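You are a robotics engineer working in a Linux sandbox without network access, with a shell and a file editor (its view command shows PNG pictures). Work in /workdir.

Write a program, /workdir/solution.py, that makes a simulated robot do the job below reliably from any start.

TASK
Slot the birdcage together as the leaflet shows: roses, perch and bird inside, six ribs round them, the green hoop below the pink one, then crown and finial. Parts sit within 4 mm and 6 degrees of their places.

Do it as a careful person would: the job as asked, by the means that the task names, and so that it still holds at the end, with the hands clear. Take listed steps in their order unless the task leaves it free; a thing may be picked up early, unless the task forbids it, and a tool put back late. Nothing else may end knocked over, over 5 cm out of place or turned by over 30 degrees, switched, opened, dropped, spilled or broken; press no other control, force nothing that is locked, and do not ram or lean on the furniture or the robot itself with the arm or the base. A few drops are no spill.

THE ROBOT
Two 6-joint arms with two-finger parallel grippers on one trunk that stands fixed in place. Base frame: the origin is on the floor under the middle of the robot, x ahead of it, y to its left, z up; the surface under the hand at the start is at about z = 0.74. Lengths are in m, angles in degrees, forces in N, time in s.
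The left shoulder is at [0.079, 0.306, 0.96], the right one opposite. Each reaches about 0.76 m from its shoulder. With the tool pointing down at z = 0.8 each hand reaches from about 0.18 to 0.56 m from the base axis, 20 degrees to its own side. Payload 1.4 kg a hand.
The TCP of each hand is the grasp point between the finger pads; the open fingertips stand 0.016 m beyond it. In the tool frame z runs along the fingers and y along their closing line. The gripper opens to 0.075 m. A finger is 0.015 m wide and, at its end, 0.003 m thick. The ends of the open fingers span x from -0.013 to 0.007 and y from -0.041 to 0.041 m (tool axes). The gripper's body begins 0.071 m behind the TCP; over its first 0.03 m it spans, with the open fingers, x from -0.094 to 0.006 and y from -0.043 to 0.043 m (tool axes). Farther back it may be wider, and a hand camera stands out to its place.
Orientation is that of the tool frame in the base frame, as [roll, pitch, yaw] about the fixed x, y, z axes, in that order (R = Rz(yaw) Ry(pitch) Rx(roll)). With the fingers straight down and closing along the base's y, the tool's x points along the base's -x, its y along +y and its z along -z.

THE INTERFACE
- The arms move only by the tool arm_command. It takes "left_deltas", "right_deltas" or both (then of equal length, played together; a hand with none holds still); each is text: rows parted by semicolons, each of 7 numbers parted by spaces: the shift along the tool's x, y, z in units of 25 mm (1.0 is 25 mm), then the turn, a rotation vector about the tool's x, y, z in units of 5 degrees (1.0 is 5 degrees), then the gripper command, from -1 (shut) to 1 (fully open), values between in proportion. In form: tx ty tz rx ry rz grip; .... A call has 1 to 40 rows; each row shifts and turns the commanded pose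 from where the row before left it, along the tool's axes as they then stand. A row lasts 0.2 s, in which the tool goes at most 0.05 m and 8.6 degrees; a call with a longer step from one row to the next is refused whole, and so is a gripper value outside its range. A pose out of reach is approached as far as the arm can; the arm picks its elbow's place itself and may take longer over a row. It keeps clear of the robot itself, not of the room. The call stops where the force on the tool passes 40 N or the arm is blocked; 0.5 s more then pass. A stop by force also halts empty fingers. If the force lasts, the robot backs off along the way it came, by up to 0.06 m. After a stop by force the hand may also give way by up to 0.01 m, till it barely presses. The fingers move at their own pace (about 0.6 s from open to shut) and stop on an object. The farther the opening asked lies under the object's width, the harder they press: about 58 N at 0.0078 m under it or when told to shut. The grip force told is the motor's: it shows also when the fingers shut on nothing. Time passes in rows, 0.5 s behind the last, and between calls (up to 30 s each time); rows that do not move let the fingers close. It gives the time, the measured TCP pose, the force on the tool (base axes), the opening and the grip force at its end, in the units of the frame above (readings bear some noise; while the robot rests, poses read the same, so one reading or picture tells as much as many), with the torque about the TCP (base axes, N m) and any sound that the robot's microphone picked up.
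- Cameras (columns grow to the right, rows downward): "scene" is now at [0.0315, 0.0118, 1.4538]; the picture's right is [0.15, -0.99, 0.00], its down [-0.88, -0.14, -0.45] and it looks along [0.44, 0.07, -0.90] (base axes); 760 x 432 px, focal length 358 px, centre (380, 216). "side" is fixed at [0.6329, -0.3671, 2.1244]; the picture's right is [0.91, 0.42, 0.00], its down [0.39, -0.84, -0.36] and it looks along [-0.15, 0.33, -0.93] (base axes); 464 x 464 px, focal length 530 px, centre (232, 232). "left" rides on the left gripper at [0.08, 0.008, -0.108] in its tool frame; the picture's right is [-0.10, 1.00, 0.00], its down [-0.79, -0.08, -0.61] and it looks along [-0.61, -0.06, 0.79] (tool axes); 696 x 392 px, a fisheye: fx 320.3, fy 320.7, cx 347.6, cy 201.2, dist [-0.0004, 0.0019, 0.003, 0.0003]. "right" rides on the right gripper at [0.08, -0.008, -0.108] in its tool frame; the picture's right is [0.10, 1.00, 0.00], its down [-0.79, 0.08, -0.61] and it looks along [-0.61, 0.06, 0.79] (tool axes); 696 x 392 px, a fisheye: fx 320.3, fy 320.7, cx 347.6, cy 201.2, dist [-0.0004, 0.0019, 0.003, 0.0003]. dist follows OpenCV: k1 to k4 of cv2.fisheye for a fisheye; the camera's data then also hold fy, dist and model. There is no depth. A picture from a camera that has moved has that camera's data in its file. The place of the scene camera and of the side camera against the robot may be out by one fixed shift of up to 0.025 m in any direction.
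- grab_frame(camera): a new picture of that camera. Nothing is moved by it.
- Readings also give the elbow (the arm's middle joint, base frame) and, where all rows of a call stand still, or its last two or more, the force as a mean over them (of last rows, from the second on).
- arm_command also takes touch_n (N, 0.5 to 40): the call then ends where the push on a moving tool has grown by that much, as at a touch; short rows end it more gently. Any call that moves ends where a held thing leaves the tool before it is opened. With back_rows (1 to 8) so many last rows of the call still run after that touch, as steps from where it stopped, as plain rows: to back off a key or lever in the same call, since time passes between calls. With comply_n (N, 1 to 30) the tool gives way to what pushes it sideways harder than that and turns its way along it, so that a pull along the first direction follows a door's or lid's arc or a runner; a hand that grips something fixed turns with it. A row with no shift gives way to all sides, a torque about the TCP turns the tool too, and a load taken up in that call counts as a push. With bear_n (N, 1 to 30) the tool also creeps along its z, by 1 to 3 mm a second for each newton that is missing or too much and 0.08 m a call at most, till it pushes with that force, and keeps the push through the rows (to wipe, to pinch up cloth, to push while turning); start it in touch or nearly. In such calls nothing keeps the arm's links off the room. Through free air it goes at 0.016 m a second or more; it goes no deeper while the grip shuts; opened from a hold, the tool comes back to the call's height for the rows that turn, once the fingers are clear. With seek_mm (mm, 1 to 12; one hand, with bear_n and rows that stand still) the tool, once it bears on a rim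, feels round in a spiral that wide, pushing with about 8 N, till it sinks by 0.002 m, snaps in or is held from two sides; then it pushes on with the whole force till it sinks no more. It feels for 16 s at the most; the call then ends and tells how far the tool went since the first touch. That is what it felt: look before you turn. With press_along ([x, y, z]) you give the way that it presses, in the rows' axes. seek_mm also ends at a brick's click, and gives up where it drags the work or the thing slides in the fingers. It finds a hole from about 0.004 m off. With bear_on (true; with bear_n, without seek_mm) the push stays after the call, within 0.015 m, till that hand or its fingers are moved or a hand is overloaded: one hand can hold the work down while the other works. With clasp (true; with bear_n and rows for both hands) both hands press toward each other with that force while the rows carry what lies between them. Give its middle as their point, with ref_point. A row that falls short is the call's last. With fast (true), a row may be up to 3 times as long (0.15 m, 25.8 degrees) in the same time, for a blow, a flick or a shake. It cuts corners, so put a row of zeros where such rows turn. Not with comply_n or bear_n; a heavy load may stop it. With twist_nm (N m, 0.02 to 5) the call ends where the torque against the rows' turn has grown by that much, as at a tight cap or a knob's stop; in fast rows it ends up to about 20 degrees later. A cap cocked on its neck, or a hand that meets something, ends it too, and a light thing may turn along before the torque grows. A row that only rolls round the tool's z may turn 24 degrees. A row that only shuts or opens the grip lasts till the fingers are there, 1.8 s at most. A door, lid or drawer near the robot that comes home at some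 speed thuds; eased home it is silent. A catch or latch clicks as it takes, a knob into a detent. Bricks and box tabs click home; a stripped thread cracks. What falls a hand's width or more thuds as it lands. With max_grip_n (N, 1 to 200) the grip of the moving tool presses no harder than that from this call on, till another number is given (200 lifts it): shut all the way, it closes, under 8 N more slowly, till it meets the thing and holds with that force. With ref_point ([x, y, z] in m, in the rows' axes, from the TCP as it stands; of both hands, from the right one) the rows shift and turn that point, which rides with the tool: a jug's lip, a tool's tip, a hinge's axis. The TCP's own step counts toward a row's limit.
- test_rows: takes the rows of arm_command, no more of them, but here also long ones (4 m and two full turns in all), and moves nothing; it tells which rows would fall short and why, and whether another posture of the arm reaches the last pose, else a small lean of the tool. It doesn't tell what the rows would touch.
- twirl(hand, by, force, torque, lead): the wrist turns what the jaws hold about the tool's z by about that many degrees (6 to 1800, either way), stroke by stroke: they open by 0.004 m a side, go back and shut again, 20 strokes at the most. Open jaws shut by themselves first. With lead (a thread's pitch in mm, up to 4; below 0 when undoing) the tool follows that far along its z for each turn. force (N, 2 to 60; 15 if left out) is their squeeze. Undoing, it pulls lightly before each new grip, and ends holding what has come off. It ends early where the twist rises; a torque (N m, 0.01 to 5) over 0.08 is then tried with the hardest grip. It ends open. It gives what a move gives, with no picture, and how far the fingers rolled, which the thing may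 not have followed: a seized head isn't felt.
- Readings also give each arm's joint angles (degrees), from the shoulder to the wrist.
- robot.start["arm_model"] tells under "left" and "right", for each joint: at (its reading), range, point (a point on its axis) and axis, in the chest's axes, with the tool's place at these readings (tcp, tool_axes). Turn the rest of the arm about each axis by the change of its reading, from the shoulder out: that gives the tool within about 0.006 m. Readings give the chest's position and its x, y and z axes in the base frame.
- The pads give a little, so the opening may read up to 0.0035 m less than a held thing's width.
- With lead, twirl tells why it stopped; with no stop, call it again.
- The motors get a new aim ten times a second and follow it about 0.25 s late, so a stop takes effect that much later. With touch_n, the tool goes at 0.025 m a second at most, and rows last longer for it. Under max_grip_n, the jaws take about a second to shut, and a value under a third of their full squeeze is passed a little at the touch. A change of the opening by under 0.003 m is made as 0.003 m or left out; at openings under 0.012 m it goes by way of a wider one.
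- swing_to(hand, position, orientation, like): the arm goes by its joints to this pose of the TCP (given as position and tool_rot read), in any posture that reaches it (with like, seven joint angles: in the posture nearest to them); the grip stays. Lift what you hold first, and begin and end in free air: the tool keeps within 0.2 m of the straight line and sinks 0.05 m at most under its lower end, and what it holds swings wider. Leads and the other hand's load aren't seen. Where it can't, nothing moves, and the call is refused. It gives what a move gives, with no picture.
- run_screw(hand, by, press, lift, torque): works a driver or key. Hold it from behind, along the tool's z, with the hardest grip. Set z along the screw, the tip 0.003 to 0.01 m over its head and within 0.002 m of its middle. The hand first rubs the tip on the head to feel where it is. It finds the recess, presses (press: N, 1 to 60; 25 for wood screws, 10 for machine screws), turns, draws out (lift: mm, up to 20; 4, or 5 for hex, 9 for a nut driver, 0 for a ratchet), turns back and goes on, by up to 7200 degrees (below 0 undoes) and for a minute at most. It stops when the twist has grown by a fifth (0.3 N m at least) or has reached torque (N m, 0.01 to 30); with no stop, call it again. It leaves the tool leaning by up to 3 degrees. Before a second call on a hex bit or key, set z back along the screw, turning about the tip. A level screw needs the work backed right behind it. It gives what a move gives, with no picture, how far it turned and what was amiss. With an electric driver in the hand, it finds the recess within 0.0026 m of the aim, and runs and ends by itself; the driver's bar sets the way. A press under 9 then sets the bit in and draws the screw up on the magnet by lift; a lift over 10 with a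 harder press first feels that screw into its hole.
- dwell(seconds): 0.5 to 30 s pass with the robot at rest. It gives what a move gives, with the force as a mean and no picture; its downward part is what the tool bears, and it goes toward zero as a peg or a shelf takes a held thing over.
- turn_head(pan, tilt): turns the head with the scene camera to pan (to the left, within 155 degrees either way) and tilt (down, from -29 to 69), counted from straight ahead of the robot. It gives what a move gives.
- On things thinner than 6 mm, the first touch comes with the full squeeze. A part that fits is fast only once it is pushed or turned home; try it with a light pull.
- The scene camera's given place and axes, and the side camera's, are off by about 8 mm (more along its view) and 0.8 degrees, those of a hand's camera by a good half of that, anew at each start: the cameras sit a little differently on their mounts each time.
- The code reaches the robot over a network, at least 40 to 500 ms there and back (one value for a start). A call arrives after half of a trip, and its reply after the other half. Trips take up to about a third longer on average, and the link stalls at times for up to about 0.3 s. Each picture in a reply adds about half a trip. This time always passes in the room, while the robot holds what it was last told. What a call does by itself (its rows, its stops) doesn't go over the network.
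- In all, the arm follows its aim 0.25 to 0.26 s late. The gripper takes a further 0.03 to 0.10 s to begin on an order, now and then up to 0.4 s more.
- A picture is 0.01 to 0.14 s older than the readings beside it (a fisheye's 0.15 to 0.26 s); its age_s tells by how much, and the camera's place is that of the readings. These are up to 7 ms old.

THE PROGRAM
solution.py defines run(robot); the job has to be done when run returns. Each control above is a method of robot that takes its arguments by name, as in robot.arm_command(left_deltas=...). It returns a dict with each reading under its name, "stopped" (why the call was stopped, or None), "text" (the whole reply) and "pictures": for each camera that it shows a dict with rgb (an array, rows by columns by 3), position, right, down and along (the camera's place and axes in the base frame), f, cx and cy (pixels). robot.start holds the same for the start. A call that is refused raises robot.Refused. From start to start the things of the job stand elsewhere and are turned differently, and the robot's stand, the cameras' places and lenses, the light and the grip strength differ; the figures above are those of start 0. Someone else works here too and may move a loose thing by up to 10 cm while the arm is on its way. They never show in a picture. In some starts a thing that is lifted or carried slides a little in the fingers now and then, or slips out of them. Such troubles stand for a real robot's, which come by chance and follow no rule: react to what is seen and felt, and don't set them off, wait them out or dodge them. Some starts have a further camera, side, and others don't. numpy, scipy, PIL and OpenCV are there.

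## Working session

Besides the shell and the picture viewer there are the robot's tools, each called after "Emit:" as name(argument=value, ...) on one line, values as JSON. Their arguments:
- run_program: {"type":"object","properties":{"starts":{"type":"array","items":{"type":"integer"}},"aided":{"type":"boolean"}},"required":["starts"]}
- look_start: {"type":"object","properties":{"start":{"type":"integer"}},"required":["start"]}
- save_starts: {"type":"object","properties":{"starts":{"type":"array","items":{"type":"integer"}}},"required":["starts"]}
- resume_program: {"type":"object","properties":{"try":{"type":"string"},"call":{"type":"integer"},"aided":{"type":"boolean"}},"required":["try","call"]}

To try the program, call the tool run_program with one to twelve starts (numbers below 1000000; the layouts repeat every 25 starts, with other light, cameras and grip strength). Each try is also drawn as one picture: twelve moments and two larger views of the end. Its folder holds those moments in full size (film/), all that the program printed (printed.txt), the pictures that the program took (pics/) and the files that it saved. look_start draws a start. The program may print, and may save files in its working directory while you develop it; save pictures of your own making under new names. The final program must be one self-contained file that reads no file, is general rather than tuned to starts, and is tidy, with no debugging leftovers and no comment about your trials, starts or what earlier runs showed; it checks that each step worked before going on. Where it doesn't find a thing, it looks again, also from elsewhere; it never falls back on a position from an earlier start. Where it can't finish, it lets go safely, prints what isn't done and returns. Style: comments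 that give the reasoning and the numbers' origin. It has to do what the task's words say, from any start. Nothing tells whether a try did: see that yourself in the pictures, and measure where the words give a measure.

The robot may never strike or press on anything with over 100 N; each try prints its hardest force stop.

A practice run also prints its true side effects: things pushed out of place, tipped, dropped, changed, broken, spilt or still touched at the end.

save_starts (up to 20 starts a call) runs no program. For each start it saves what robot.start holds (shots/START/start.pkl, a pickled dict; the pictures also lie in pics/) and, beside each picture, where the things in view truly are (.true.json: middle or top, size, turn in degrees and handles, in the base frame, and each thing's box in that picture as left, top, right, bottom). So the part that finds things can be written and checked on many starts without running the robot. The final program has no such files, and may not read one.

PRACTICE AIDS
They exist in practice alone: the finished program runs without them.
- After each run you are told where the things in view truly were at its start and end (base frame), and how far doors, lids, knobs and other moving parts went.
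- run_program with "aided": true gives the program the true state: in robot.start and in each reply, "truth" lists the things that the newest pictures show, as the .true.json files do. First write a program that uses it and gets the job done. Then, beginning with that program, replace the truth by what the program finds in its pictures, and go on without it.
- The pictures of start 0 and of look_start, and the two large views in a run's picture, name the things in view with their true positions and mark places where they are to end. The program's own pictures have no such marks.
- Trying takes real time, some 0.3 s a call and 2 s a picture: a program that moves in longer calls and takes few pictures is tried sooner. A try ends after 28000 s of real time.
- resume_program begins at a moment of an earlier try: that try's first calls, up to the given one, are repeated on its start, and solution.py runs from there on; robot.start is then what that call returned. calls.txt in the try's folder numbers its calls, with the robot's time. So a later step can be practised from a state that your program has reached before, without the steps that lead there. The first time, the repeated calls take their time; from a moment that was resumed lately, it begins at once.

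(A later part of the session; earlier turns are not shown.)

Emit:
run_program(starts=[13,7], aided=true)

```text
start 13: the program ran to its end; ended at 53 s after 15 calls; force stops 0; side effects: none; picture: runs/012_start13/film.png
truly, at the start (base frame, m): small pink rose middle [0.423, 0.005, 0.762], turned -2.0 degrees; small pink rose middle [0.347, 0.186, 0.762], turned 98.0 degrees; small pink rose middle [0.295, 0.182, 0.762], turned -130.0 degrees; gilt perch middle [0.262, -0.048, 0.751], turned 87.0 degrees; blue wooden bird middle [0.316, 0.133, 0.757], turned 132.0 degrees; white cage rib middle [0.487, 0.245, 0.839], turned 180.0 degrees; white cage rib middle [0.487, 0.199, 0.839], turned 180.0 degrees; white cage rib middle [0.487, 0.153, 0.839], turned 180.0 degrees; white cage rib middle [0.487, 0.107, 0.839], turned 180.0 degrees; white cage rib middle [0.487, 0.061, 0.839], turned 180.0 degrees; white cage rib middle [0.487, 0.015, 0.839], turned 180.0 degrees; green hoop middle [0.495, -0.317, 0.757], turned -90.0 degrees; pink hoop middle [0.495, -0.496, 0.757], turned -90.0 degrees; gilt crown middle [0.284, -0.401, 0.756], turned -31.0 degrees; white finial middle [0.287, -0.115, 0.766], turned -4.0 degrees; teal craft board middle [0.45, -0.13, 0.753], turned -90.0 degrees
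truly, at the end (base frame, m): small pink rose middle [0.423, 0.005, 0.762], turned -2.0 degrees; small pink rose middle [0.347, 0.186, 0.762], turned 98.0 degrees; small pink rose middle [0.295, 0.182, 0.762], turned -130.0 degrees; gilt perch middle [0.262, -0.048, 0.751], turned 87.0 degrees; blue wooden bird middle [0.316, 0.133, 0.757], turned 132.0 degrees; white cage rib middle [0.487, 0.245, 0.839], turned 180.0 degrees; white cage rib middle [0.487, 0.199, 0.839], turned 180.0 degrees; white cage rib middle [0.487, 0.153, 0.839], turned 180.0 degrees; white cage rib middle [0.487, 0.107, 0.839], turned 180.0 degrees; white cage rib middle [0.487, 0.061, 0.839], turned 180.0 degrees; white cage rib middle [0.487, 0.015, 0.839], turned 180.0 degrees; green hoop middle [0.495, -0.317, 0.757], turned -90.0 degrees; pink hoop middle [0.495, -0.496, 0.757], turned -90.0 degrees; gilt crown middle [0.284, -0.401, 0.756], turned -31.0 degrees; white finial middle [0.287, -0.115, 0.766], turned -4.0 degrees; teal craft board middle [0.45, -0.13, 0.753], turned -90.0 degrees
^^
  File "exp.py", line 26, in run
  File "dev.py", line 46, in g
  File "/workdir/src/l_job.py", line 264, in pick
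    self.hold, part.place, part.views = self.close_on(part, stance._replace(tool=tool)), None, []
                                        ~~~~~~~~~~~~~^^^^^^^^^^^^^^^^^^^^^^^^^^^^^^^^^^
  File "/workdir/src/l_job.py", line 229, in close_on
    for force in (7, 25 if part.kind == "bird" else 200)[part.solid.radius > 50:]:
                 ~~~~~~~~~~~~~~~~~~~~~~~~~~~~~~~~~~~~~~~^^^^^^^^^^^^^^^^^^^^^^^^^
TypeError: slice indices must be integers or None or have an __index__ method

start 7: the program ran to its end; ended at 53 s after 10 calls; force stops 0; side effects: none; picture: runs/012_start7/film.png
truly, at the start (base frame, m): small pink rose middle [0.271, 0.216, 0.762], turned 178.0 degrees; small pink rose middle [0.205, -0.059, 0.749], turned -29.0 degrees; small pink rose middle [0.321, 0.025, 0.762], turned 82.0 degrees; gilt perch middle [0.228, 0.05, 0.755], turned 178.0 degrees; blue wooden bird middle [0.326, -0.382, 0.757], turned 156.0 degrees; white cage rib middle [0.437, 0.245, 0.839], turned 180.0 degrees; white cage rib middle [0.437, 0.199, 0.839], turned 180.0 degrees; white cage rib middle [0.437, 0.153, 0.839], turned 180.0 degrees; white cage rib middle [0.437, 0.107, 0.839], turned 180.0 degrees; white cage rib middle [0.437, 0.061, 0.839], turned 180.0 degrees; white cage rib middle [0.437, 0.015, 0.839], turned 180.0 degrees; green hoop middle [0.445, -0.317, 0.757], turned -90.0 degrees; pink hoop middle [0.445, -0.496, 0.757], turned -90.0 degrees; gilt crown middle [0.229, -0.267, 0.756], turned 40.0 degrees; white finial middle [0.23, -0.127, 0.766], turned -168.0 degrees; teal craft board middle [0.4, -0.13, 0.753], turned -90.0 degrees
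truly, at the end (base frame, m): small pink rose middle [0.271, 0.216, 0.762], turned 178.0 degrees; small pink rose middle [0.205, -0.059, 0.749], turned -29.0 degrees; small pink rose middle [0.321, 0.025, 0.762], turned 82.0 degrees; gilt perch middle [0.228, 0.05, 0.755], turned 178.0 degrees; blue wooden bird middle [0.326, -0.382, 0.757], turned 156.0 degrees; white cage rib middle [0.437, 0.245, 0.839], turned 180.0 degrees; white cage rib middle [0.437, 0.199, 0.839], turned 180.0 degrees; white cage rib middle [0.437, 0.153, 0.839], turned 180.0 degrees; white cage rib middle [0.437, 0.107, 0.839], turned 180.0 degrees; white cage rib middle [0.437, 0.061, 0.839], turned 180.0 degrees; white cage rib middle [0.437, 0.015, 0.839], turned 180.0 degrees; green hoop middle [0.445, -0.317, 0.757], turned -90.0 degrees; pink hoop middle [0.445, -0.496, 0.757], turned -90.0 degrees; gilt crown middle [0.229, -0.267, 0.756], turned 40.0 degrees; white finial middle [0.23, -0.127, 0.766], turned -168.0 degrees; birdcage floor middle [0.435, -0.13, 0.758], turned -90.0 degrees
^^
  File "exp.py", line 26, in run
  File "dev.py", line 46, in g
  File "/workdir/src/l_job.py", line 264, in pick
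    self.hold, part.place, part.views = self.close_on(part, stance._replace(tool=tool)), None, []
                                        ~~~~~~~~~~~~~^^^^^^^^^^^^^^^^^^^^^^^^^^^^^^^^^^
  File "/workdir/src/l_job.py", line 229, in close_on
    for force in (7, 25 if part.kind == "bird" else 200)[part.solid.radius > 50:]:
                 ~~~~~~~~~~~~~~~~~~~~~~~~~~~~~~~~~~~~~~~^^^^^^^^^^^^^^^^^^^^^^^^^
TypeError: slice indices must be integers or None or have an __index__ method
```

```bash
cd /workdir; ls; wc -l src/*.py; cat /tmp/top.txt | head -30; cat runs/012_start13/log.txt | head -80
```

```text
__pycache__
dev.py
exp.py
exp_full.py
layouts
pics
plan2.py
runs
shots
solution.py
src
src_v1
start0
tools
v
xl.py
xp.py
    99 src/a_geom.py
    70 src/b_view.py
    82 src/c_board.py
   127 src/d_arm.py
   173 src/e_shapes.py
   256 src/f_fit.py
   134 src/g_room.py
   158 src/h_rig.py
   181 src/i_grasps.py
   175 src/j_find.py
   187 src/k_plan.py
   534 src/l_job.py
  2176 total
    7 board [ 491.3 -137.3  746. ] tilt 0.0 yaw -0.1
    7   search None
   48      #1 arm l 2  F [ 0. -1. -1.] w 75.0/0N 
   55      #2 arm r 6  F [ 2. -1.  1.] w 75.0/0N 
   59      #3 shot 1 l [-0.6  0.3 -0.8  0.3  0.3  0.1] 
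   66      #4 shot 2 r [ 0.8  0.9 -0.2  0.6 -0.3  0.1] 
   71      #5 shot 3 s  
   93    =search lost []
  143 BEAM cam to robot mine x>= 271.00 reach [24.9 53.4 32.4] right  row 3 (row 3: the arm would meet the robot's body; short by 0.104 m and 0.0 degrees; no clear posture r
  145 BEAM side mine x>= 222.00 reach [25.8 54.8 37.2] right  row 3 (row 3: the arm would meet the robot's body; short by 0.079 m and 0.0 degrees; no clear posture r
  146 BEAM back to robot mine x>= 262.00 reach [28.1 30.9 32.6] right  row 3 (row 3: the arm would meet the robot's body; short by 0.121 m and 0.0 degrees; no clear posture r
  147 BEAM tilt15 side mine x>= 201.00 reach [ 9.5 36.2 43.9] right  row 3 (row 3: the arm would meet the robot's body; short by 0.062 m and 0.0 degrees; no clear posture r
  148 BEAM tilt30 back mine x>= 233.00 reach [-4.8 -1.8 21.9] right  row 1, 2, 3 (row 1: joint 4 at its end (1 is at the shoulder); short by 0.028 m and 14.0 degrees; no cl
  149 TEST tail 36
  149   pick bird at [-177.8  255.    15.5] tilt 107.4 yaw 131.8 axis 41: l w3 @[-20, 6, 16] 19/-83/r-2 open 21 c3.1
  167      #11 arm l 13  F [ 2.  0. -0.] w 21.2/0N 
  171      #12 shot 4 l [ 3.5  1.4  1.6  0.3 -0.2  0. ] 
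  175    =sight True [-178.3  255.6   15.5] tilt 108.9 yaw 130.7 axis 40
  193      #13 arm l 1  F [-0.  1. -0.] w 21.2/0N 
  202      #14 arm l 8 {'touch_n': 10} F [-0.  1.  0.] w 21.2/0N 
  205      #15 arm l 1  F [-3.  0.  1.] w 21.2/0N 
  205 Traceback (most recent call last):
  File "solution.py", line 5, in run
    try: g['run'](g['Recorder'](robot))
         ~~~~~~~~^^^^^^^^^^^^^^^^^^^^^^
  File "exp.py", line 26, in run
  File "dev.py", line 46, in g
  File "/workdir/src/l_job.py", line 264, in pick
    self.hold, part.place, part.views = self.close_on(part, stance._replace(tool=tool)), None, []
                                        ~~~~~~~~~~~~~^^^^^^^^^^^^^^^^^^^^^^^^^^^^^^^^^^
  File "/workdir/src/l_job.py", line 229, in close_on
    for force in (7, 25 if part.kind == "bird" else 200)[part.solid.radius > 50:]:
                 ~~~~~~~~~~~~~~~~~~~~~~~~~~~~~~~~~~~~~~~^^^^^^^^^^^^^^^^^^^^^^^^^
TypeError: slice indices must be integers or None or have an __index__ method
```

```bash
cd /workdir; cat exp.py; echo ------; cat exp_full.py; echo ------; cat dev.py; echo -----; cat solution.py
```

```text
def probe(rig,h,goals,grip=1):
    rows=[]; A=rig.aim[h]
    for B in goals: S=inverse(A)@B; rows.append('%.4f '*6%(*S[:3,3]/25,*turn_of(S[:3,:3])/5)+str(grip)); A=B
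    return rig.robot.test_rows(**{h+'_deltas':'; '.join(rows)})['text'].replace('hand would fall short:','')[:110]
def run(robot):
    J=Job(robot); rig=J.rig; J.search(earlier=rig.first_views)
    if 'start13' in os.getcwd():
      for name,R in (('cam to robot',tool_turn(0,0)),('side',tool_turn(90,0)),('back to robot',tool_turn(130,0)),('tilt15 side',turn(Y*15)@tool_turn(90,0)),('tilt30 back',turn(Y*30)@tool_turn(150,0))):
        g=[pose(R,[340,-100,900]),pose(R,[340,-100,752]),pose(R,[150,-100,752])]
        room=Room(rig.board,[]); xs=np.arange(340,150,-1.); gap=room.clearance('right',inverse(rig.board)@np.array([pose(R,[x,-100,765]) for x in xs]),40)
        g2=room.clearance('right',inverse(rig.board)@np.array([pose(R,[x,-100,760]) for x in xs]),40)
        log('BEAM',name,'mine x>=',xs[g2>0].min(),'reach',joints_for('right',np.array(g))[1],probe(rig,'right',g,0.1))
    b=J.loose('bird')[0]
    fam=dict(tail=[g for g in GRASPS['bird'] if g.width==3],
      collar=without_clashes('bird',fan(Z*-2,X,12,1.0,depths=(7,9))),
      ends=without_clashes('bird',fan([0,0,22],[.99,0,.15],53,1.0,depths=(7,9))),
      pegback=without_clashes('bird',fan([-1,0,8.5],Z,34,1.0,depths=(7,9))),
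      chest=[g for g in GRASPS['bird'] if g.width==23])
    for name,G in fam.items():
        log('TEST',name,len(G))
        for _ in range(2):
            try:
                if b.T is None: J.search('bird')
                picks=either_hand(J.room(b),'bird',b.T,30,G,.6)
                if not picks: log('no pick'); break
                J.pick(b,picks[0])
                if not J.hold: continue
                h=J.hold.hand; rig.robot.dwell(seconds=4); J.measure()
                rig.shift(h,-Z*(carry(b.T,b.solid.all_corners)[:,2].min()),pace=4,touch_n=10,pressing=True); J.let_go(picks[0]); J.sight(b,[J.look(h)])
            except Trouble as t: print(t); J.regain()
            break
------
_run=run
def run(robot):
    if robot.start['clock']>0:
        J=restore(open('/workdir/resume.txt').read().strip(),robot)
        for n in range(len(PLACES)):
            if not J.filled(n) and (n>STOP or not J.fill(n)): break
        J.finish()
    else: _run(robot)
STOP=99
------
"""Development harness: loads src, records every call."""
import glob,pickle,time,sys,os,traceback
os.environ['OMP_NUM_THREADS']='1'; os.environ['OPENBLAS_NUM_THREADS']='1'
for _f in sorted(glob.glob('/workdir/src/*.py')): exec(compile(open(_f).read(),_f,'exec'))
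cv2.setNumThreads(1)
np.set_printoptions(precision=1,suppress=True,linewidth=200)
_log=open('log.txt','a'); _t0=time.time()
def log(*a):
    print('%5.0f'%(time.time()-_t0),*[('%.2f'%x if isinstance(x,(float,np.floating)) else x) for x in a],file=_log,flush=True)
_print=print
def print(*a,**k):
    _print(*a,**k)
    if 'file' not in k: log('PRINT',*a)
class Recorder:
    def __init__(s,robot): s._r=robot; s.start=robot.start; s.Refused=robot.Refused; s.calls=0; s.shots=0; s.last=robot.start; s.truth=robot.start.get('truth'); s.f=open('calls.pkl','ab')
    def __getattr__(s,name):
        def call(**k):
            r=getattr(s._r,name)(**k); s.calls+=1
            if r.get('truth'): s.truth=r['truth']
            pickle.dump((name,k,{a:b for a,b in r.items() if a not in('pictures','text')}),s.f); s.f.flush()
            if name=='grab_frame':
                s.shots+=1; s.pic=r['pictures'][k['camera']]
            elif name!='test_rows':
                s.last=r; h='left' if 'left_deltas' in k else 'right'
                o={a:b for a,b in k.items() if not a.endswith('deltas')}
                snd=[l for l in r['text'].split('\n') if 'sound' in l.lower() or 'heard' in l.lower()]
                log('     #%d'%s.calls,name[:3],h[0],k.get(h+'_deltas','').count(';')+1,o or '','F',np.array(r[h+'_wrist_force']).round(0),'w %.1f/%.0fN'%(r[h+'_grip_width']*1000,r[h+'_grip_force']),r['stopped'] or '',*snd)
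            return r
        return call
JOB=None
def th(T): z=T[:3,2]; return '%d/%d/r%d'%(round(angle_between(z,-Z)),round(np.degrees(np.arctan2(z[1],z[0]))),round(T[2,0]*10))
def gs(s): return '%s w%s @%s %s open %s c%.1f'%(s.hand[0],s.grasp and s.grasp.width,s.grasp and carry(s.grasp.G,Z*7).round().astype(int).tolist(),th(s.tool) if s.tool is not None else '',s.opening,s.cost)
def ps(T): return 'None' if T is None else '%s tilt %.1f yaw %.1f'%(T[:3,3],angle_between(T[:3,2],Z),np.degrees(np.arctan2(T[1,0],T[0,0]))) + (' axis %.0f'%np.degrees(np.arctan2(T[1,2],T[0,2])) if T[2,2]<.95 else '')
_look=Rig.look
def look(self,cam,things=()):
    before=self.tool(cam) if cam in HANDS else None; b0=self.board; v=_look(self,cam,things); r=self.robot; v.n=r.shots
    pic=dict(r.pic); pic['rgb']=np.asarray(pic['rgb'],np.uint8)
    pickle.dump(dict(pic=pic,cam=cam,read={k:x for k,x in r.last.items() if k not in('pictures','text')},T=v.T,tool=getattr(v,'tool',None),located=v.located,white=self.white[cam],opening=getattr(v,'opening',0),board=self.board,truth=r.truth,call=r.calls,
        screens=[(round(self.opening(h)),self.tool(h)) for h in HANDS],arms=v.arms,parts=[(p.kind,p.T,p.place) for p in JOB.parts],hold=JOB.hold and (JOB.hold.hand,JOB.parts.index(JOB.hold.part),JOB.hold.P)),open('shot%03d.pkl'%r.shots,'wb'))
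    log('     #%d'%r.calls,'shot',r.shots,cam[0],'NOT LOCATED' if not v.located else '' if before is None else step_between(before,v.tool),'' if b0 is self.board else 'BOARD MOVED %s'%step_between(b0,self.board)); return v
Rig.look=look
def wrap(name,before=None,after=None):
    f=getattr(Job,name)
    def g(self,*a,**k):
        if before: log(name.upper() if name in('fill',) else '  '+name,before(self,*a,**k))
        r=f(self,*a,**k)
        if after: log('   ='+name,after(self,r,*a,**k))
        return r
    setattr(Job,name,g)
def save(J,tag):
    g=J.rig; h=J.hold
    d=dict(calls=g.robot.calls,shots=g.robot.shots,rig={k:v for k,v in vars(g).items() if k not in('robot','first_views','finger_views','error','reply')},reply={k:v for k,v in g.reply.items() if k!='pictures'},
      error={k:vars(e) for k,e in g.error.items()},parts=[{k:v for k,v in vars(p).items() if k not in('solid','views')} for p in J.parts],hold=h and dict(vars(h),part=J.parts.index(h.part)),
      job={k:v for k,v in vars(J).items() if k not in('rig','hold','parts')})
    pickle.dump(d,open('state%04d.pkl'%g.robot.calls,'wb')); return '%s [state %d] t=%.0f'%(tag,g.robot.calls,g.reply['clock'])
def restore(path,robot):
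    global JOB
    d=pickle.load(open(path,'rb')); J=JOB=Job.__new__(Job); g=J.rig=Rig.__new__(Rig); vars(g).update(d['rig']); g.robot=robot; g.reply=robot.last=d['reply']; g.first_views=[]; g.finger_views={h:[None]*4 for h in HANDS}
    robot.calls,robot.shots=d['calls'],d['shots']; g.error={}; vars(J).update(d['job'])
    for k,e in d['error'].items(): g.error[k]=ArmError.__new__(ArmError); vars(g.error[k]).update(e)
    J.parts=[Part(p['kind']) for p in d['parts']]
    for p,q in zip(J.parts,d['parts']): vars(p).update(q)
    J.hold=None
    if d['hold']: J.hold=Hold.__new__(Hold); vars(J.hold).update(d['hold']); J.hold.part=J.parts[d['hold']['part']]
    return J
_init=Job.__init__
def init(self,robot):
    global JOB
    JOB=self; _init(self,robot); log('board',ps(self.rig.board))
Job.__init__=init
wrap('fill',lambda J,n:save(J,'%d %s'%(n,PLACES[n][0])))
wrap('pass_on',lambda J,n:save(J,''))
wrap('pick',lambda J,p,s:'%s at %s: %s'%(p.kind,ps(p.T),gs(s)))
wrap('sight',None,lambda J,r,p,v:'%s %s'%(r,ps(p.T)))
wrap('hand_over',lambda J,m:'giver %s %s taker %s c%.1f'%(th(m.giver_tool),m.giver_tool[:3,3].round(),gs(m.taker),m.cost))
wrap('set_down',lambda J,s:gs(s)); wrap('put_down',lambda J:'')
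wrap('insert',lambda J,n,s:gs(s))
wrap('search',lambda J,kind=None,earlier=():kind,lambda J,r,*a,**k:'lost %s'%[p.kind for p in J.lost()])
wrap('watch',None,lambda J,r,h,*a:'%s %s %s'%(r,th(J.rig.tool(h)),J.rig.tool(h)[:3,3].round()))
_measure=Job.measure
def measure(J,*w):
    P=J.hold.P; r=_measure(J,*w); h=J.hold; kind=h.part.kind; T=h.part.T
    n=next((k for k in range(len(PLACES)) if not J.filled(k)),0); tip=carry(T,-Z*ENTRY[kind]*(kind in PEG_DEPTH or kind=='rib'))-J.target(n)[:3,3]
    log('   =measure sup %.2f dP %s'%(h.support,step_between(P,h.P)),'tip %s h %.1f lean %s'%(tip[:2],T[2,3]-J.target(n)[2,3],(turn_of(swing(Z,T[:3,2]))[:2] if kind in ROUND else min((step_between(J.target(n)@t,T)[3:] for t in twins(kind)),key=np.linalg.norm))) if np.hypot(*tip[:2])<25 else ps(T))
    return r
Job.measure=measure
wrap('verify',None,lambda J,r,p,n,v:'%s off %s'%(p.kind,np.round(difference(p.kind,J.target(n),p.T),1)))
-----
def run(robot):
    g={'__name__':'dev'}
    exec(compile(open('/workdir/dev.py').read(),'dev.py','exec'),g)
    exec(compile(open('/workdir/exp.py').read(),'exp.py','exec'),g)
    try: g['run'](g['Recorder'](robot))
    except Exception:
        import traceback; g['log'](traceback.format_exc()); print(traceback.format_exc()[-600:])
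```

```bash
cd /workdir; cat src/a_geom.py src/b_view.py src/c_board.py src/d_arm.py
```

```text
import collections
import contextlib
import copy
import functools
import itertools

import cv2
import numpy as np
from scipy.linalg import block_diag
from scipy.spatial import ConvexHull, cKDTree
from scipy.spatial.distance import cdist
from scipy.spatial.transform import Rotation

# ----------------------------------------------------------------------------------------------
# Poses. Lengths are in mm and angles in degrees throughout; a pose is a 4 x 4 matrix.
# ----------------------------------------------------------------------------------------------

X, Y, Z = np.eye(3)


def unit(v):
    v = np.asarray(v, float)
    return v / (np.linalg.norm(v, axis=-1, keepdims=True) + 1e-12)


def turn(vector):
    """Rotation matrix of a rotation vector in degrees."""
    return cv2.Rodrigues(np.radians(np.asarray(vector, float)))[0]


def turn_of(R):
    return np.degrees(Rotation.from_matrix(R).as_rotvec())


def pose(R=None, p=(0, 0, 0)):
    T = np.eye(4)
    if R is not None:
        T[:3, :3] = R
    T[:3, 3] = p
    return T


def inverse(T):
    return pose(T[:3, :3].T, -T[:3, :3].T @ T[:3, 3])


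def carry(T, points):
    return np.asarray(points, float) @ T[:3, :3].T + T[:3, 3]


def shifted(T, by):
    return pose(T[:3, :3], T[:3, 3] + by)


def nudged(T, step, about=None):
    """T turned by step[3:] about a point (its own origin by default) and shifted by step[:3]."""
    about = T[:3, 3] if about is None else about
    R = turn(step[3:])
    return pose(R @ T[:3, :3], R @ (T[:3, 3] - about) + about + step[:3])


def step_between(A, B):
    """The step that nudges A into B."""
    return np.r_[B[:3, 3] - A[:3, 3], turn_of(B[:3, :3] @ A[:3, :3].T)]


def spread_of(mm, degrees, R=np.eye(3)):
    """The covariance of a step, from its spreads along and about the axes of R."""
    both = np.kron(np.eye(2), R)
    return both @ np.diag(np.r_[np.broadcast_to(mm, 3), np.broadcast_to(degrees, 3)] ** 2.0) @ both.T


def spread_at(covariance, offset):
    """The same uncertainty, told for steps about a point that lies offset away."""
    lever = np.eye(6)
    lever[:3, 3:] = np.radians(np.cross(np.eye(3), offset)).T
    return lever @ covariance @ lever.T


def spread_turned(covariance, R):
    both = np.kron(np.eye(2), R)
    return both @ covariance @ both.T


def angle_between(a, b):
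    return np.degrees(np.arccos(np.clip(np.sum(unit(a) * unit(b), -1), -1, 1)))


def swing(a, b):
    """The smallest rotation that takes direction a to direction b."""
    axis = np.cross(a, b)
    if np.linalg.norm(axis) < 1e-9:
        axis = np.cross(a, [0.3, 0.5, 0.8])
    return turn(unit(axis) * angle_between(a, b))


def heading(degrees):
    a = np.radians(degrees)
    return np.stack([np.cos(a), np.sin(a), np.zeros_like(a)], -1)


# ----------------------------------------------------------------------------------------------
# Pictures
# ----------------------------------------------------------------------------------------------

class View:
    """A picture with its lens, and the camera's pose T in whatever frame is being worked in."""

    def __init__(self, picture):
        self.rgb = np.asarray(picture["rgb"], np.float32)
        self.height, self.width = self.rgb.shape[:2]
        self.f = np.array([picture["f"], picture.get("fy", picture["f"])], float)
        self.centre = np.array([picture["cx"], picture["cy"]], float)
        self.dist = picture.get("dist")
        u, _, vt = np.linalg.svd(np.c_[picture["right"], picture["down"], picture["along"]])
        self.told = pose(u @ vt, np.asarray(picture["position"], float) * 1000)
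        self.T = self.told.copy()
        self.screens = []                 # the two grippers and the robot's beam, as (solid, pose)
        self.arms = (), ()                # the centres and radii of balls that stand for the arms in view
        self.balanced = None              # rgb scaled so that the cage's floor would be (1, 1, 1)

    def _bend(self, angle):
        k, a2 = self.dist, angle * angle
        return 1 + a2 * (k[0] + a2 * (k[1] + a2 * (k[2] + a2 * k[3])))

    def pixels(self, points, T=None):
        T = self.T if T is None else T
        c = (np.asarray(points, float) - T[:3, 3]) @ T[:3, :3]
        if self.dist is None:
            scale = 1 / np.maximum(c[..., 2], 1e-3)
        else:
            r = np.hypot(c[..., 0], c[..., 1]) + 1e-9
            angle = np.arctan2(r, c[..., 2])
            scale = angle * self._bend(angle) / r
        return c[..., :2] * scale[..., None] * self.f + self.centre

    def own_rays(self, pixels):
        """Unit rays in the camera's axes."""
        m = (np.asarray(pixels, float) - self.centre) / self.f
        if self.dist is None:
            return unit(np.concatenate([m, np.ones_like(m[..., :1])], -1))
        r = angle = np.linalg.norm(m, axis=-1, keepdims=True) + 1e-9
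        for _ in range(4):
            angle = r / self._bend(angle)
        return np.concatenate([m / r * np.sin(angle), np.cos(angle)], -1)

    def rays(self, pixels):
        return self.own_rays(pixels) @ self.T[:3, :3].T

    def on_level(self, pixels, z):
        """Where the rays of these pixels meet the level plane at height z."""
        d = self.rays(pixels)
        return self.T[:3, 3] + d * (z - self.T[2, 3]) / np.minimum(d[..., 2:], -1e-3)

    def shows(self, pixels, margin=3):
        inside = ((pixels >= margin) & (pixels <= [self.width - 1 - margin, self.height - 1 - margin])).all(-1)
        if self.dist is not None:
            # The fisheye's image circle ends about 350 px from the centre.
            inside &= np.linalg.norm(pixels - self.centre, axis=-1) < 335
        return inside


def sample(image, pixels):
    """Bilinear look-up at an array of pixels of any shape."""
    flat = np.clip(pixels.reshape(-1, 2), -10, 2000).astype(np.float32)
    width = 512
    padded = np.resize(flat, (-(-max(len(flat), 1) // width), width, 2)) if len(flat) else np.zeros((1, 1, 2), "f")
    out = cv2.remap(image, padded, None, cv2.INTER_LINEAR, borderMode=cv2.BORDER_REPLICATE)
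    return out.reshape((-1,) + image.shape[2:])[:len(flat)].reshape(pixels.shape[:-1] + image.shape[2:])


# ----------------------------------------------------------------------------------------------
# The craft board. Its frame is the one that all work is done in: origin on the mat under the middle
# of the cage floor, x away from the robot, z up. The sizes were measured against the mat's grid.
# ----------------------------------------------------------------------------------------------

MAT = (-214.8, 145.4, -449.6, 449.6)      # x from, x to, y from, y to
MAT_THICKNESS, TABLE_HEIGHT, TABLE_FRONT = 6, 740, -250
GRID, CELL = (-195, 125, -430, 430), 20   # the outermost grid lines, and their pitch
FLOOR_RADIUS, FLOOR_TOP = 82, 25.2
ROSE_RADIUS, SLOT_RADIUS = 29, 58         # from the floor's middle to the roses' holes and the ribs' slots
RACK, RACK_TOP = (-35, 5.5, 125, 395.5), 20
STRIP, STRIP_TOP = (-178.2, -151.6, -139.8, 200.3), 12
STRIP_HOLES = [(-165, y, STRIP_TOP) for y in range(-120, 181, 60)]
RAILS = [((-60, 80, y + side - 4, y + side + 4), 8) for y in (-187, -366) for side in (-34, 34)]   # under the hoops
BATTENS = [(RACK, RACK_TOP), (STRIP, STRIP_TOP), *RAILS]


def in_box(p, box, grow=0.0):
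    return ((p[..., 0] > box[0] - grow) & (p[..., 0] < box[1] + grow)
            & (p[..., 1] > box[2] - grow) & (p[..., 1] < box[3] + grow))


def ground_under(points):
    return np.where(in_box(points, MAT, 3), 0.0, -MAT_THICKNESS)


def support_under(points):
    """The height of what a thing would come to lie on: table, mat, a batten or the cage's floor."""
    z = np.where(np.hypot(points[..., 0], points[..., 1]) < FLOOR_RADIUS, FLOOR_TOP, ground_under(points))
    for box, top in BATTENS:
        z = np.where(in_box(points, box), top, z)
    return z


def mat_mask(view):
    """The mat is the only teal thing: green well over red, blue between the two."""
    r, g, b = cv2.split(cv2.GaussianBlur(view.rgb, (0, 0), 1.2) + 4)
    return (g > 1.14 * r) & (g > 0.99 * b) & (b > 0.93 * r) & (g > 20)


def white_of(view):
    """The colour that the cage's floor has in this light, from the mat's, or None with too little mat in view."""
    mat = mat_mask(view)
    return np.median(view.rgb[mat], 0) * np.float32([2.95, 1.95, 2.17]) if mat.sum() > 5000 else None


def sees_mat(eye, rays):
    """Which rays end on bare mat, given the fixtures that stand on it."""
    slope = rays[:, :2] / np.maximum(-rays[:, 2:], 1e-3)
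    bare = in_box(eye[:2] + slope * (eye[2] + MAT_THICKNESS / 2), MAT, 1.0)
    for share in (0, 0.5, 1):
        bare &= np.hypot(*(eye[:2] + slope * (eye[2] - share * FLOOR_TOP)).T) > FLOOR_RADIUS
        bare &= ~in_box(eye[:2] + slope * (eye[2] - share * RACK_TOP), RACK)
        bare &= ~in_box(eye[:2] + slope * (eye[2] - share * STRIP_TOP), STRIP)
    return bare


def find_board(views):
    """The board's rough pose in the base frame: the one that best explains which pixels are teal."""
    looks = []
    for view in views:
        v, u = np.mgrid[4:view.height:9, 4:view.width:9].reshape(2, -1)
        rays = view.own_rays(np.c_[u, v]) @ view.told[:3, :3].T
        use = (rays[:, 2] < -0.3) & (view.rgb[v, u].max(1) > 45)
        looks.append((view.told[:3, 3], rays[use], mat_mask(view)[v, u][use]))

    def placed(x, y, yaw):
        return pose(turn(Z * yaw), [x, y, TABLE_HEIGHT + MAT_THICKNESS])

    def cost(place):
        back, total = inverse(placed(*place)), 0
        for eye, rays, teal in looks:
            bare = sees_mat(carry(back, eye), rays @ back[:3, :3].T)
            total += np.sum(teal & ~bare) + 0.3 * np.sum(bare & ~teal)      # arms and parts hide some mat
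        return total

    best = min(itertools.product(range(350, 651, 60), range(-240, 241, 60), (-15, 0, 15)), key=cost)
    for step in (30, 30, 15, 15, 8, 4):
        best = min((best + np.array(d) * [step, step, step / 6] for d in itertools.product((0, -1, 1), repeat=3)), key=cost)
    return placed(*best)


# ----------------------------------------------------------------------------------------------
# The arms. Link lengths are those of robot.start["arm_model"]; poses here are in the base frame.
# Joints: azimuth, shoulder, elbow, wrist pitch, wrist yaw, roll.
# ----------------------------------------------------------------------------------------------

HANDS = ("left", "right")
OTHER = {"left": "right", "right": "left"}
SHOULDER = {"left": np.array([60.0, 300, 960]), "right": np.array([60.0, -300, 960])}
SHOULDER_OUT, UPPER_ARM, WRIST_LINK = 20, 264, 74
FOREARM, FOREARM_BEND = np.hypot(245, 60), np.arctan2(60, 245)
WRIST_TO_TCP = np.array([44, 0, 166.3])
JOINT_LOW = np.array([-140, -88, 14, -88, -88, -118.0])   # an elbow under 14 degrees is past stretched
JOINT_HIGH = np.array([140, 118, 175, 88, 88, 118.0])


def about(axis, radians):
    """Rotation matrices about one coordinate axis, for an array of angles."""
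    c, s = np.cos(radians), np.sin(radians)
    i, j = (axis + 1) % 3, (axis + 2) % 3
    R = np.zeros(np.shape(radians) + (3, 3))
    R[..., axis, axis], R[..., i, i], R[..., j, j], R[..., j, i], R[..., i, j] = 1, c, c, s, -s
    return R


def joints_for(hand, T):
    """Joint angles for an array of tool poses, and how many degrees each stays clear of the limits."""
    R, wrist = T[..., :3, :3], T[..., :3, 3] - T[..., :3, :3] @ WRIST_TO_TCP - SHOULDER[hand]
    azimuth = np.arctan2(wrist[..., 1], wrist[..., 0])
    R = about(2, -azimuth) @ R
    yaw, pitch = np.arcsin(np.clip(R[..., 1, 2], -1, 1)), np.arctan2(-R[..., 2, 2], R[..., 0, 2])
    out = np.hypot(wrist[..., 0], wrist[..., 1]) - SHOULDER_OUT - WRIST_LINK * np.cos(pitch)
    up = wrist[..., 2] + WRIST_LINK * np.sin(pitch)
    span = np.hypot(out, up)
    inner = np.arccos(np.clip((UPPER_ARM ** 2 + FOREARM ** 2 - span ** 2) / (2 * UPPER_ARM * FOREARM), -1, 1))
    shoulder = np.arctan2(out, up) - np.arctan2(FOREARM * np.sin(inner), UPPER_ARM - FOREARM * np.cos(inner))
    elbow = np.pi - inner + FOREARM_BEND
    rest = about(1, -np.pi / 2) @ about(2, -yaw) @ about(1, -pitch) @ R
    q = np.degrees(np.stack([azimuth, shoulder, elbow, pitch - shoulder - elbow + np.pi / 2, yaw,
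                             np.arctan2(rest[..., 1, 0], rest[..., 0, 0])], -1))
    room = np.minimum(q - JOINT_LOW, JOINT_HIGH - q)
    room[..., 2] -= 15 * (q[..., 2] < 60)                 # near full stretch a few mm cost many degrees
    return q, room.min(-1)


def chain(hand, joints):
    """For an array of postures: a point on each joint's axis, the axes, and the tool's pose."""
    q = np.moveaxis(np.radians(joints), -1, 0)
    slope, pitch = q[1] + q[2] - np.pi / 2 - FOREARM_BEND, q[1] + q[2] + q[3] - np.pi / 2
    plane = about(2, q[0])
    falls = np.stack([0 * slope, 0 * slope, q[1] - np.pi / 2, slope, pitch, pitch], -1)
    links = about(1, falls)[..., 0] * np.array([0, SHOULDER_OUT, UPPER_ARM, FOREARM, WRIST_LINK, 0])[:, None]
    points = SHOULDER[hand] + np.cumsum(links, -2) @ np.swapaxes(plane, -1, -2)
    wrist = plane @ about(1, pitch)
    T = np.zeros(np.shape(pitch) + (4, 4))
    T[..., :3, :3] = wrist @ about(2, q[4]) @ about(1, np.pi / 2) @ about(2, q[5])
    T[..., :3, 3], T[..., 3, 3] = points[..., 5, :] + T[..., :3, :3] @ WRIST_TO_TCP, 1
    axes = np.stack([plane[..., 2], plane[..., 1], plane[..., 1], plane[..., 1], wrist[..., 2], T[..., :3, 2]], -2)
    return points, axes, T


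def tool_turn(towards, tilt, roll=0.0):
    """The tool leaning from straight down towards a heading, its camera behind and below when roll is 0."""
    return turn(Z * towards) @ turn(-Y * tilt) @ turn(Y * 180) @ turn(Z * roll)


class ArmError:
    """Learns, from located pictures, how far the true tool pose lies from the one that the motors tell.

    A Gaussian process in the base frame: joint offsets, sag under gravity and a shift of the whole board explain
    most of it; a part that is smooth in the posture and a part that fades with travel take the rest."""

    def __init__(self, hand, read):
        self.hand, self.sights, self.solved = hand, [], None
        self.last_joints, self.travel, self.play = joints_for(hand, read)[0], 0.0, 0.0

    def _after(self, joints):
        """The degrees travelled in all, and the side to which the azimuth's gear play (0.3 degrees) is taken up."""
        change = joints - self.last_joints
        return self.travel + np.abs(change).max(), np.clip(self.play + change[0] / 0.15, -1, 1)

    def moved_to(self, read):
        joints = joints_for(self.hand, read)[0]
        (self.travel, self.play), self.last_joints = self._after(joints), joints

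    def _terms(self, read):
        joints = joints_for(self.hand, read)[0]
        points, axes, T = chain(self.hand, joints)
        J = np.c_[np.radians(np.cross(axes, T[:3, 3] - points)), axes].T
        masses = np.array([points[2], points[3], carry(T, [-44, 0, -100])])
        carried = np.array([[0, 0, 0], [1.5, 1, 1], [0, 1, 1], [0, 0, 1], [0, 0, 1], [0, 0, 0.3]])
        load = (np.einsum("jmk,jk->jm", np.cross(masses - points[:, None], -Z), axes) * carried).sum(1)
        whole = np.eye(6)
        whole[:3, 3:] = np.radians(np.cross(np.eye(3), T[:3, 3] - SHOULDER[self.hand])).T
        travel, play = self._after(joints)
        linear = np.c_[2.0 * J, J * load / [1, 1000, 500, 150, 150, 40], whole * [10, 10, 4, 0.7, 0.7, 1],
                       np.kron(np.eye(2), T[:3, :3]) * [0.7, 0.7, 0.7, 0.3, 0.3, 0.3], 0.1 * play * J[:, 0]]
        return joints, travel, linear, np.c_[J * [0.5, 0.5, 0.7, 1, 1, 1], np.diag([2.5, 2.5, 2.5, 0.2, 0.2, 0.2])]

    @staticmethod
    def _kernel(a, b):
        apart = np.sum(((a[0][:, None] - b[0]) / 35) ** 2, -1)
        near = 0.2 ** 2 * np.exp(-0.5 * apart) + 0.15 ** 2 * np.exp(-np.abs(a[1][:, None] - b[1]) / 60)
        return (np.concatenate(a[2]) @ np.concatenate(b[2]).T
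                + np.kron(near, np.ones((6, 6))) * (np.concatenate(a[3]) @ np.concatenate(b[3]).T))

    def learn(self, read, true, covariance):
        self.sights = self.sights[-39:] + [(*self._terms(read), step_between(read, true), covariance)]
        known = [np.array(column) for column in zip(*self.sights)]
        gain = np.linalg.inv(self._kernel(known, known) + block_diag(*known[5]))
        self.solved = known, gain, gain @ known[4].ravel()

    def true_pose(self, read):
        """The likeliest true pose for a reading, and its covariance."""
        here = [np.array([term]) for term in self._terms(read)]
        if self.solved is None:
            return read, self._kernel(here, here)
        known, gain, weights = self.solved
        link = self._kernel(here, known)
        return nudged(read, link @ weights), self._kernel(here, here) - link @ gain @ link.T

    def reading_for(self, true):
        read = true
        for _ in range(3):
            read = nudged(read, step_between(self.true_pose(read)[0], true))
        return read
```

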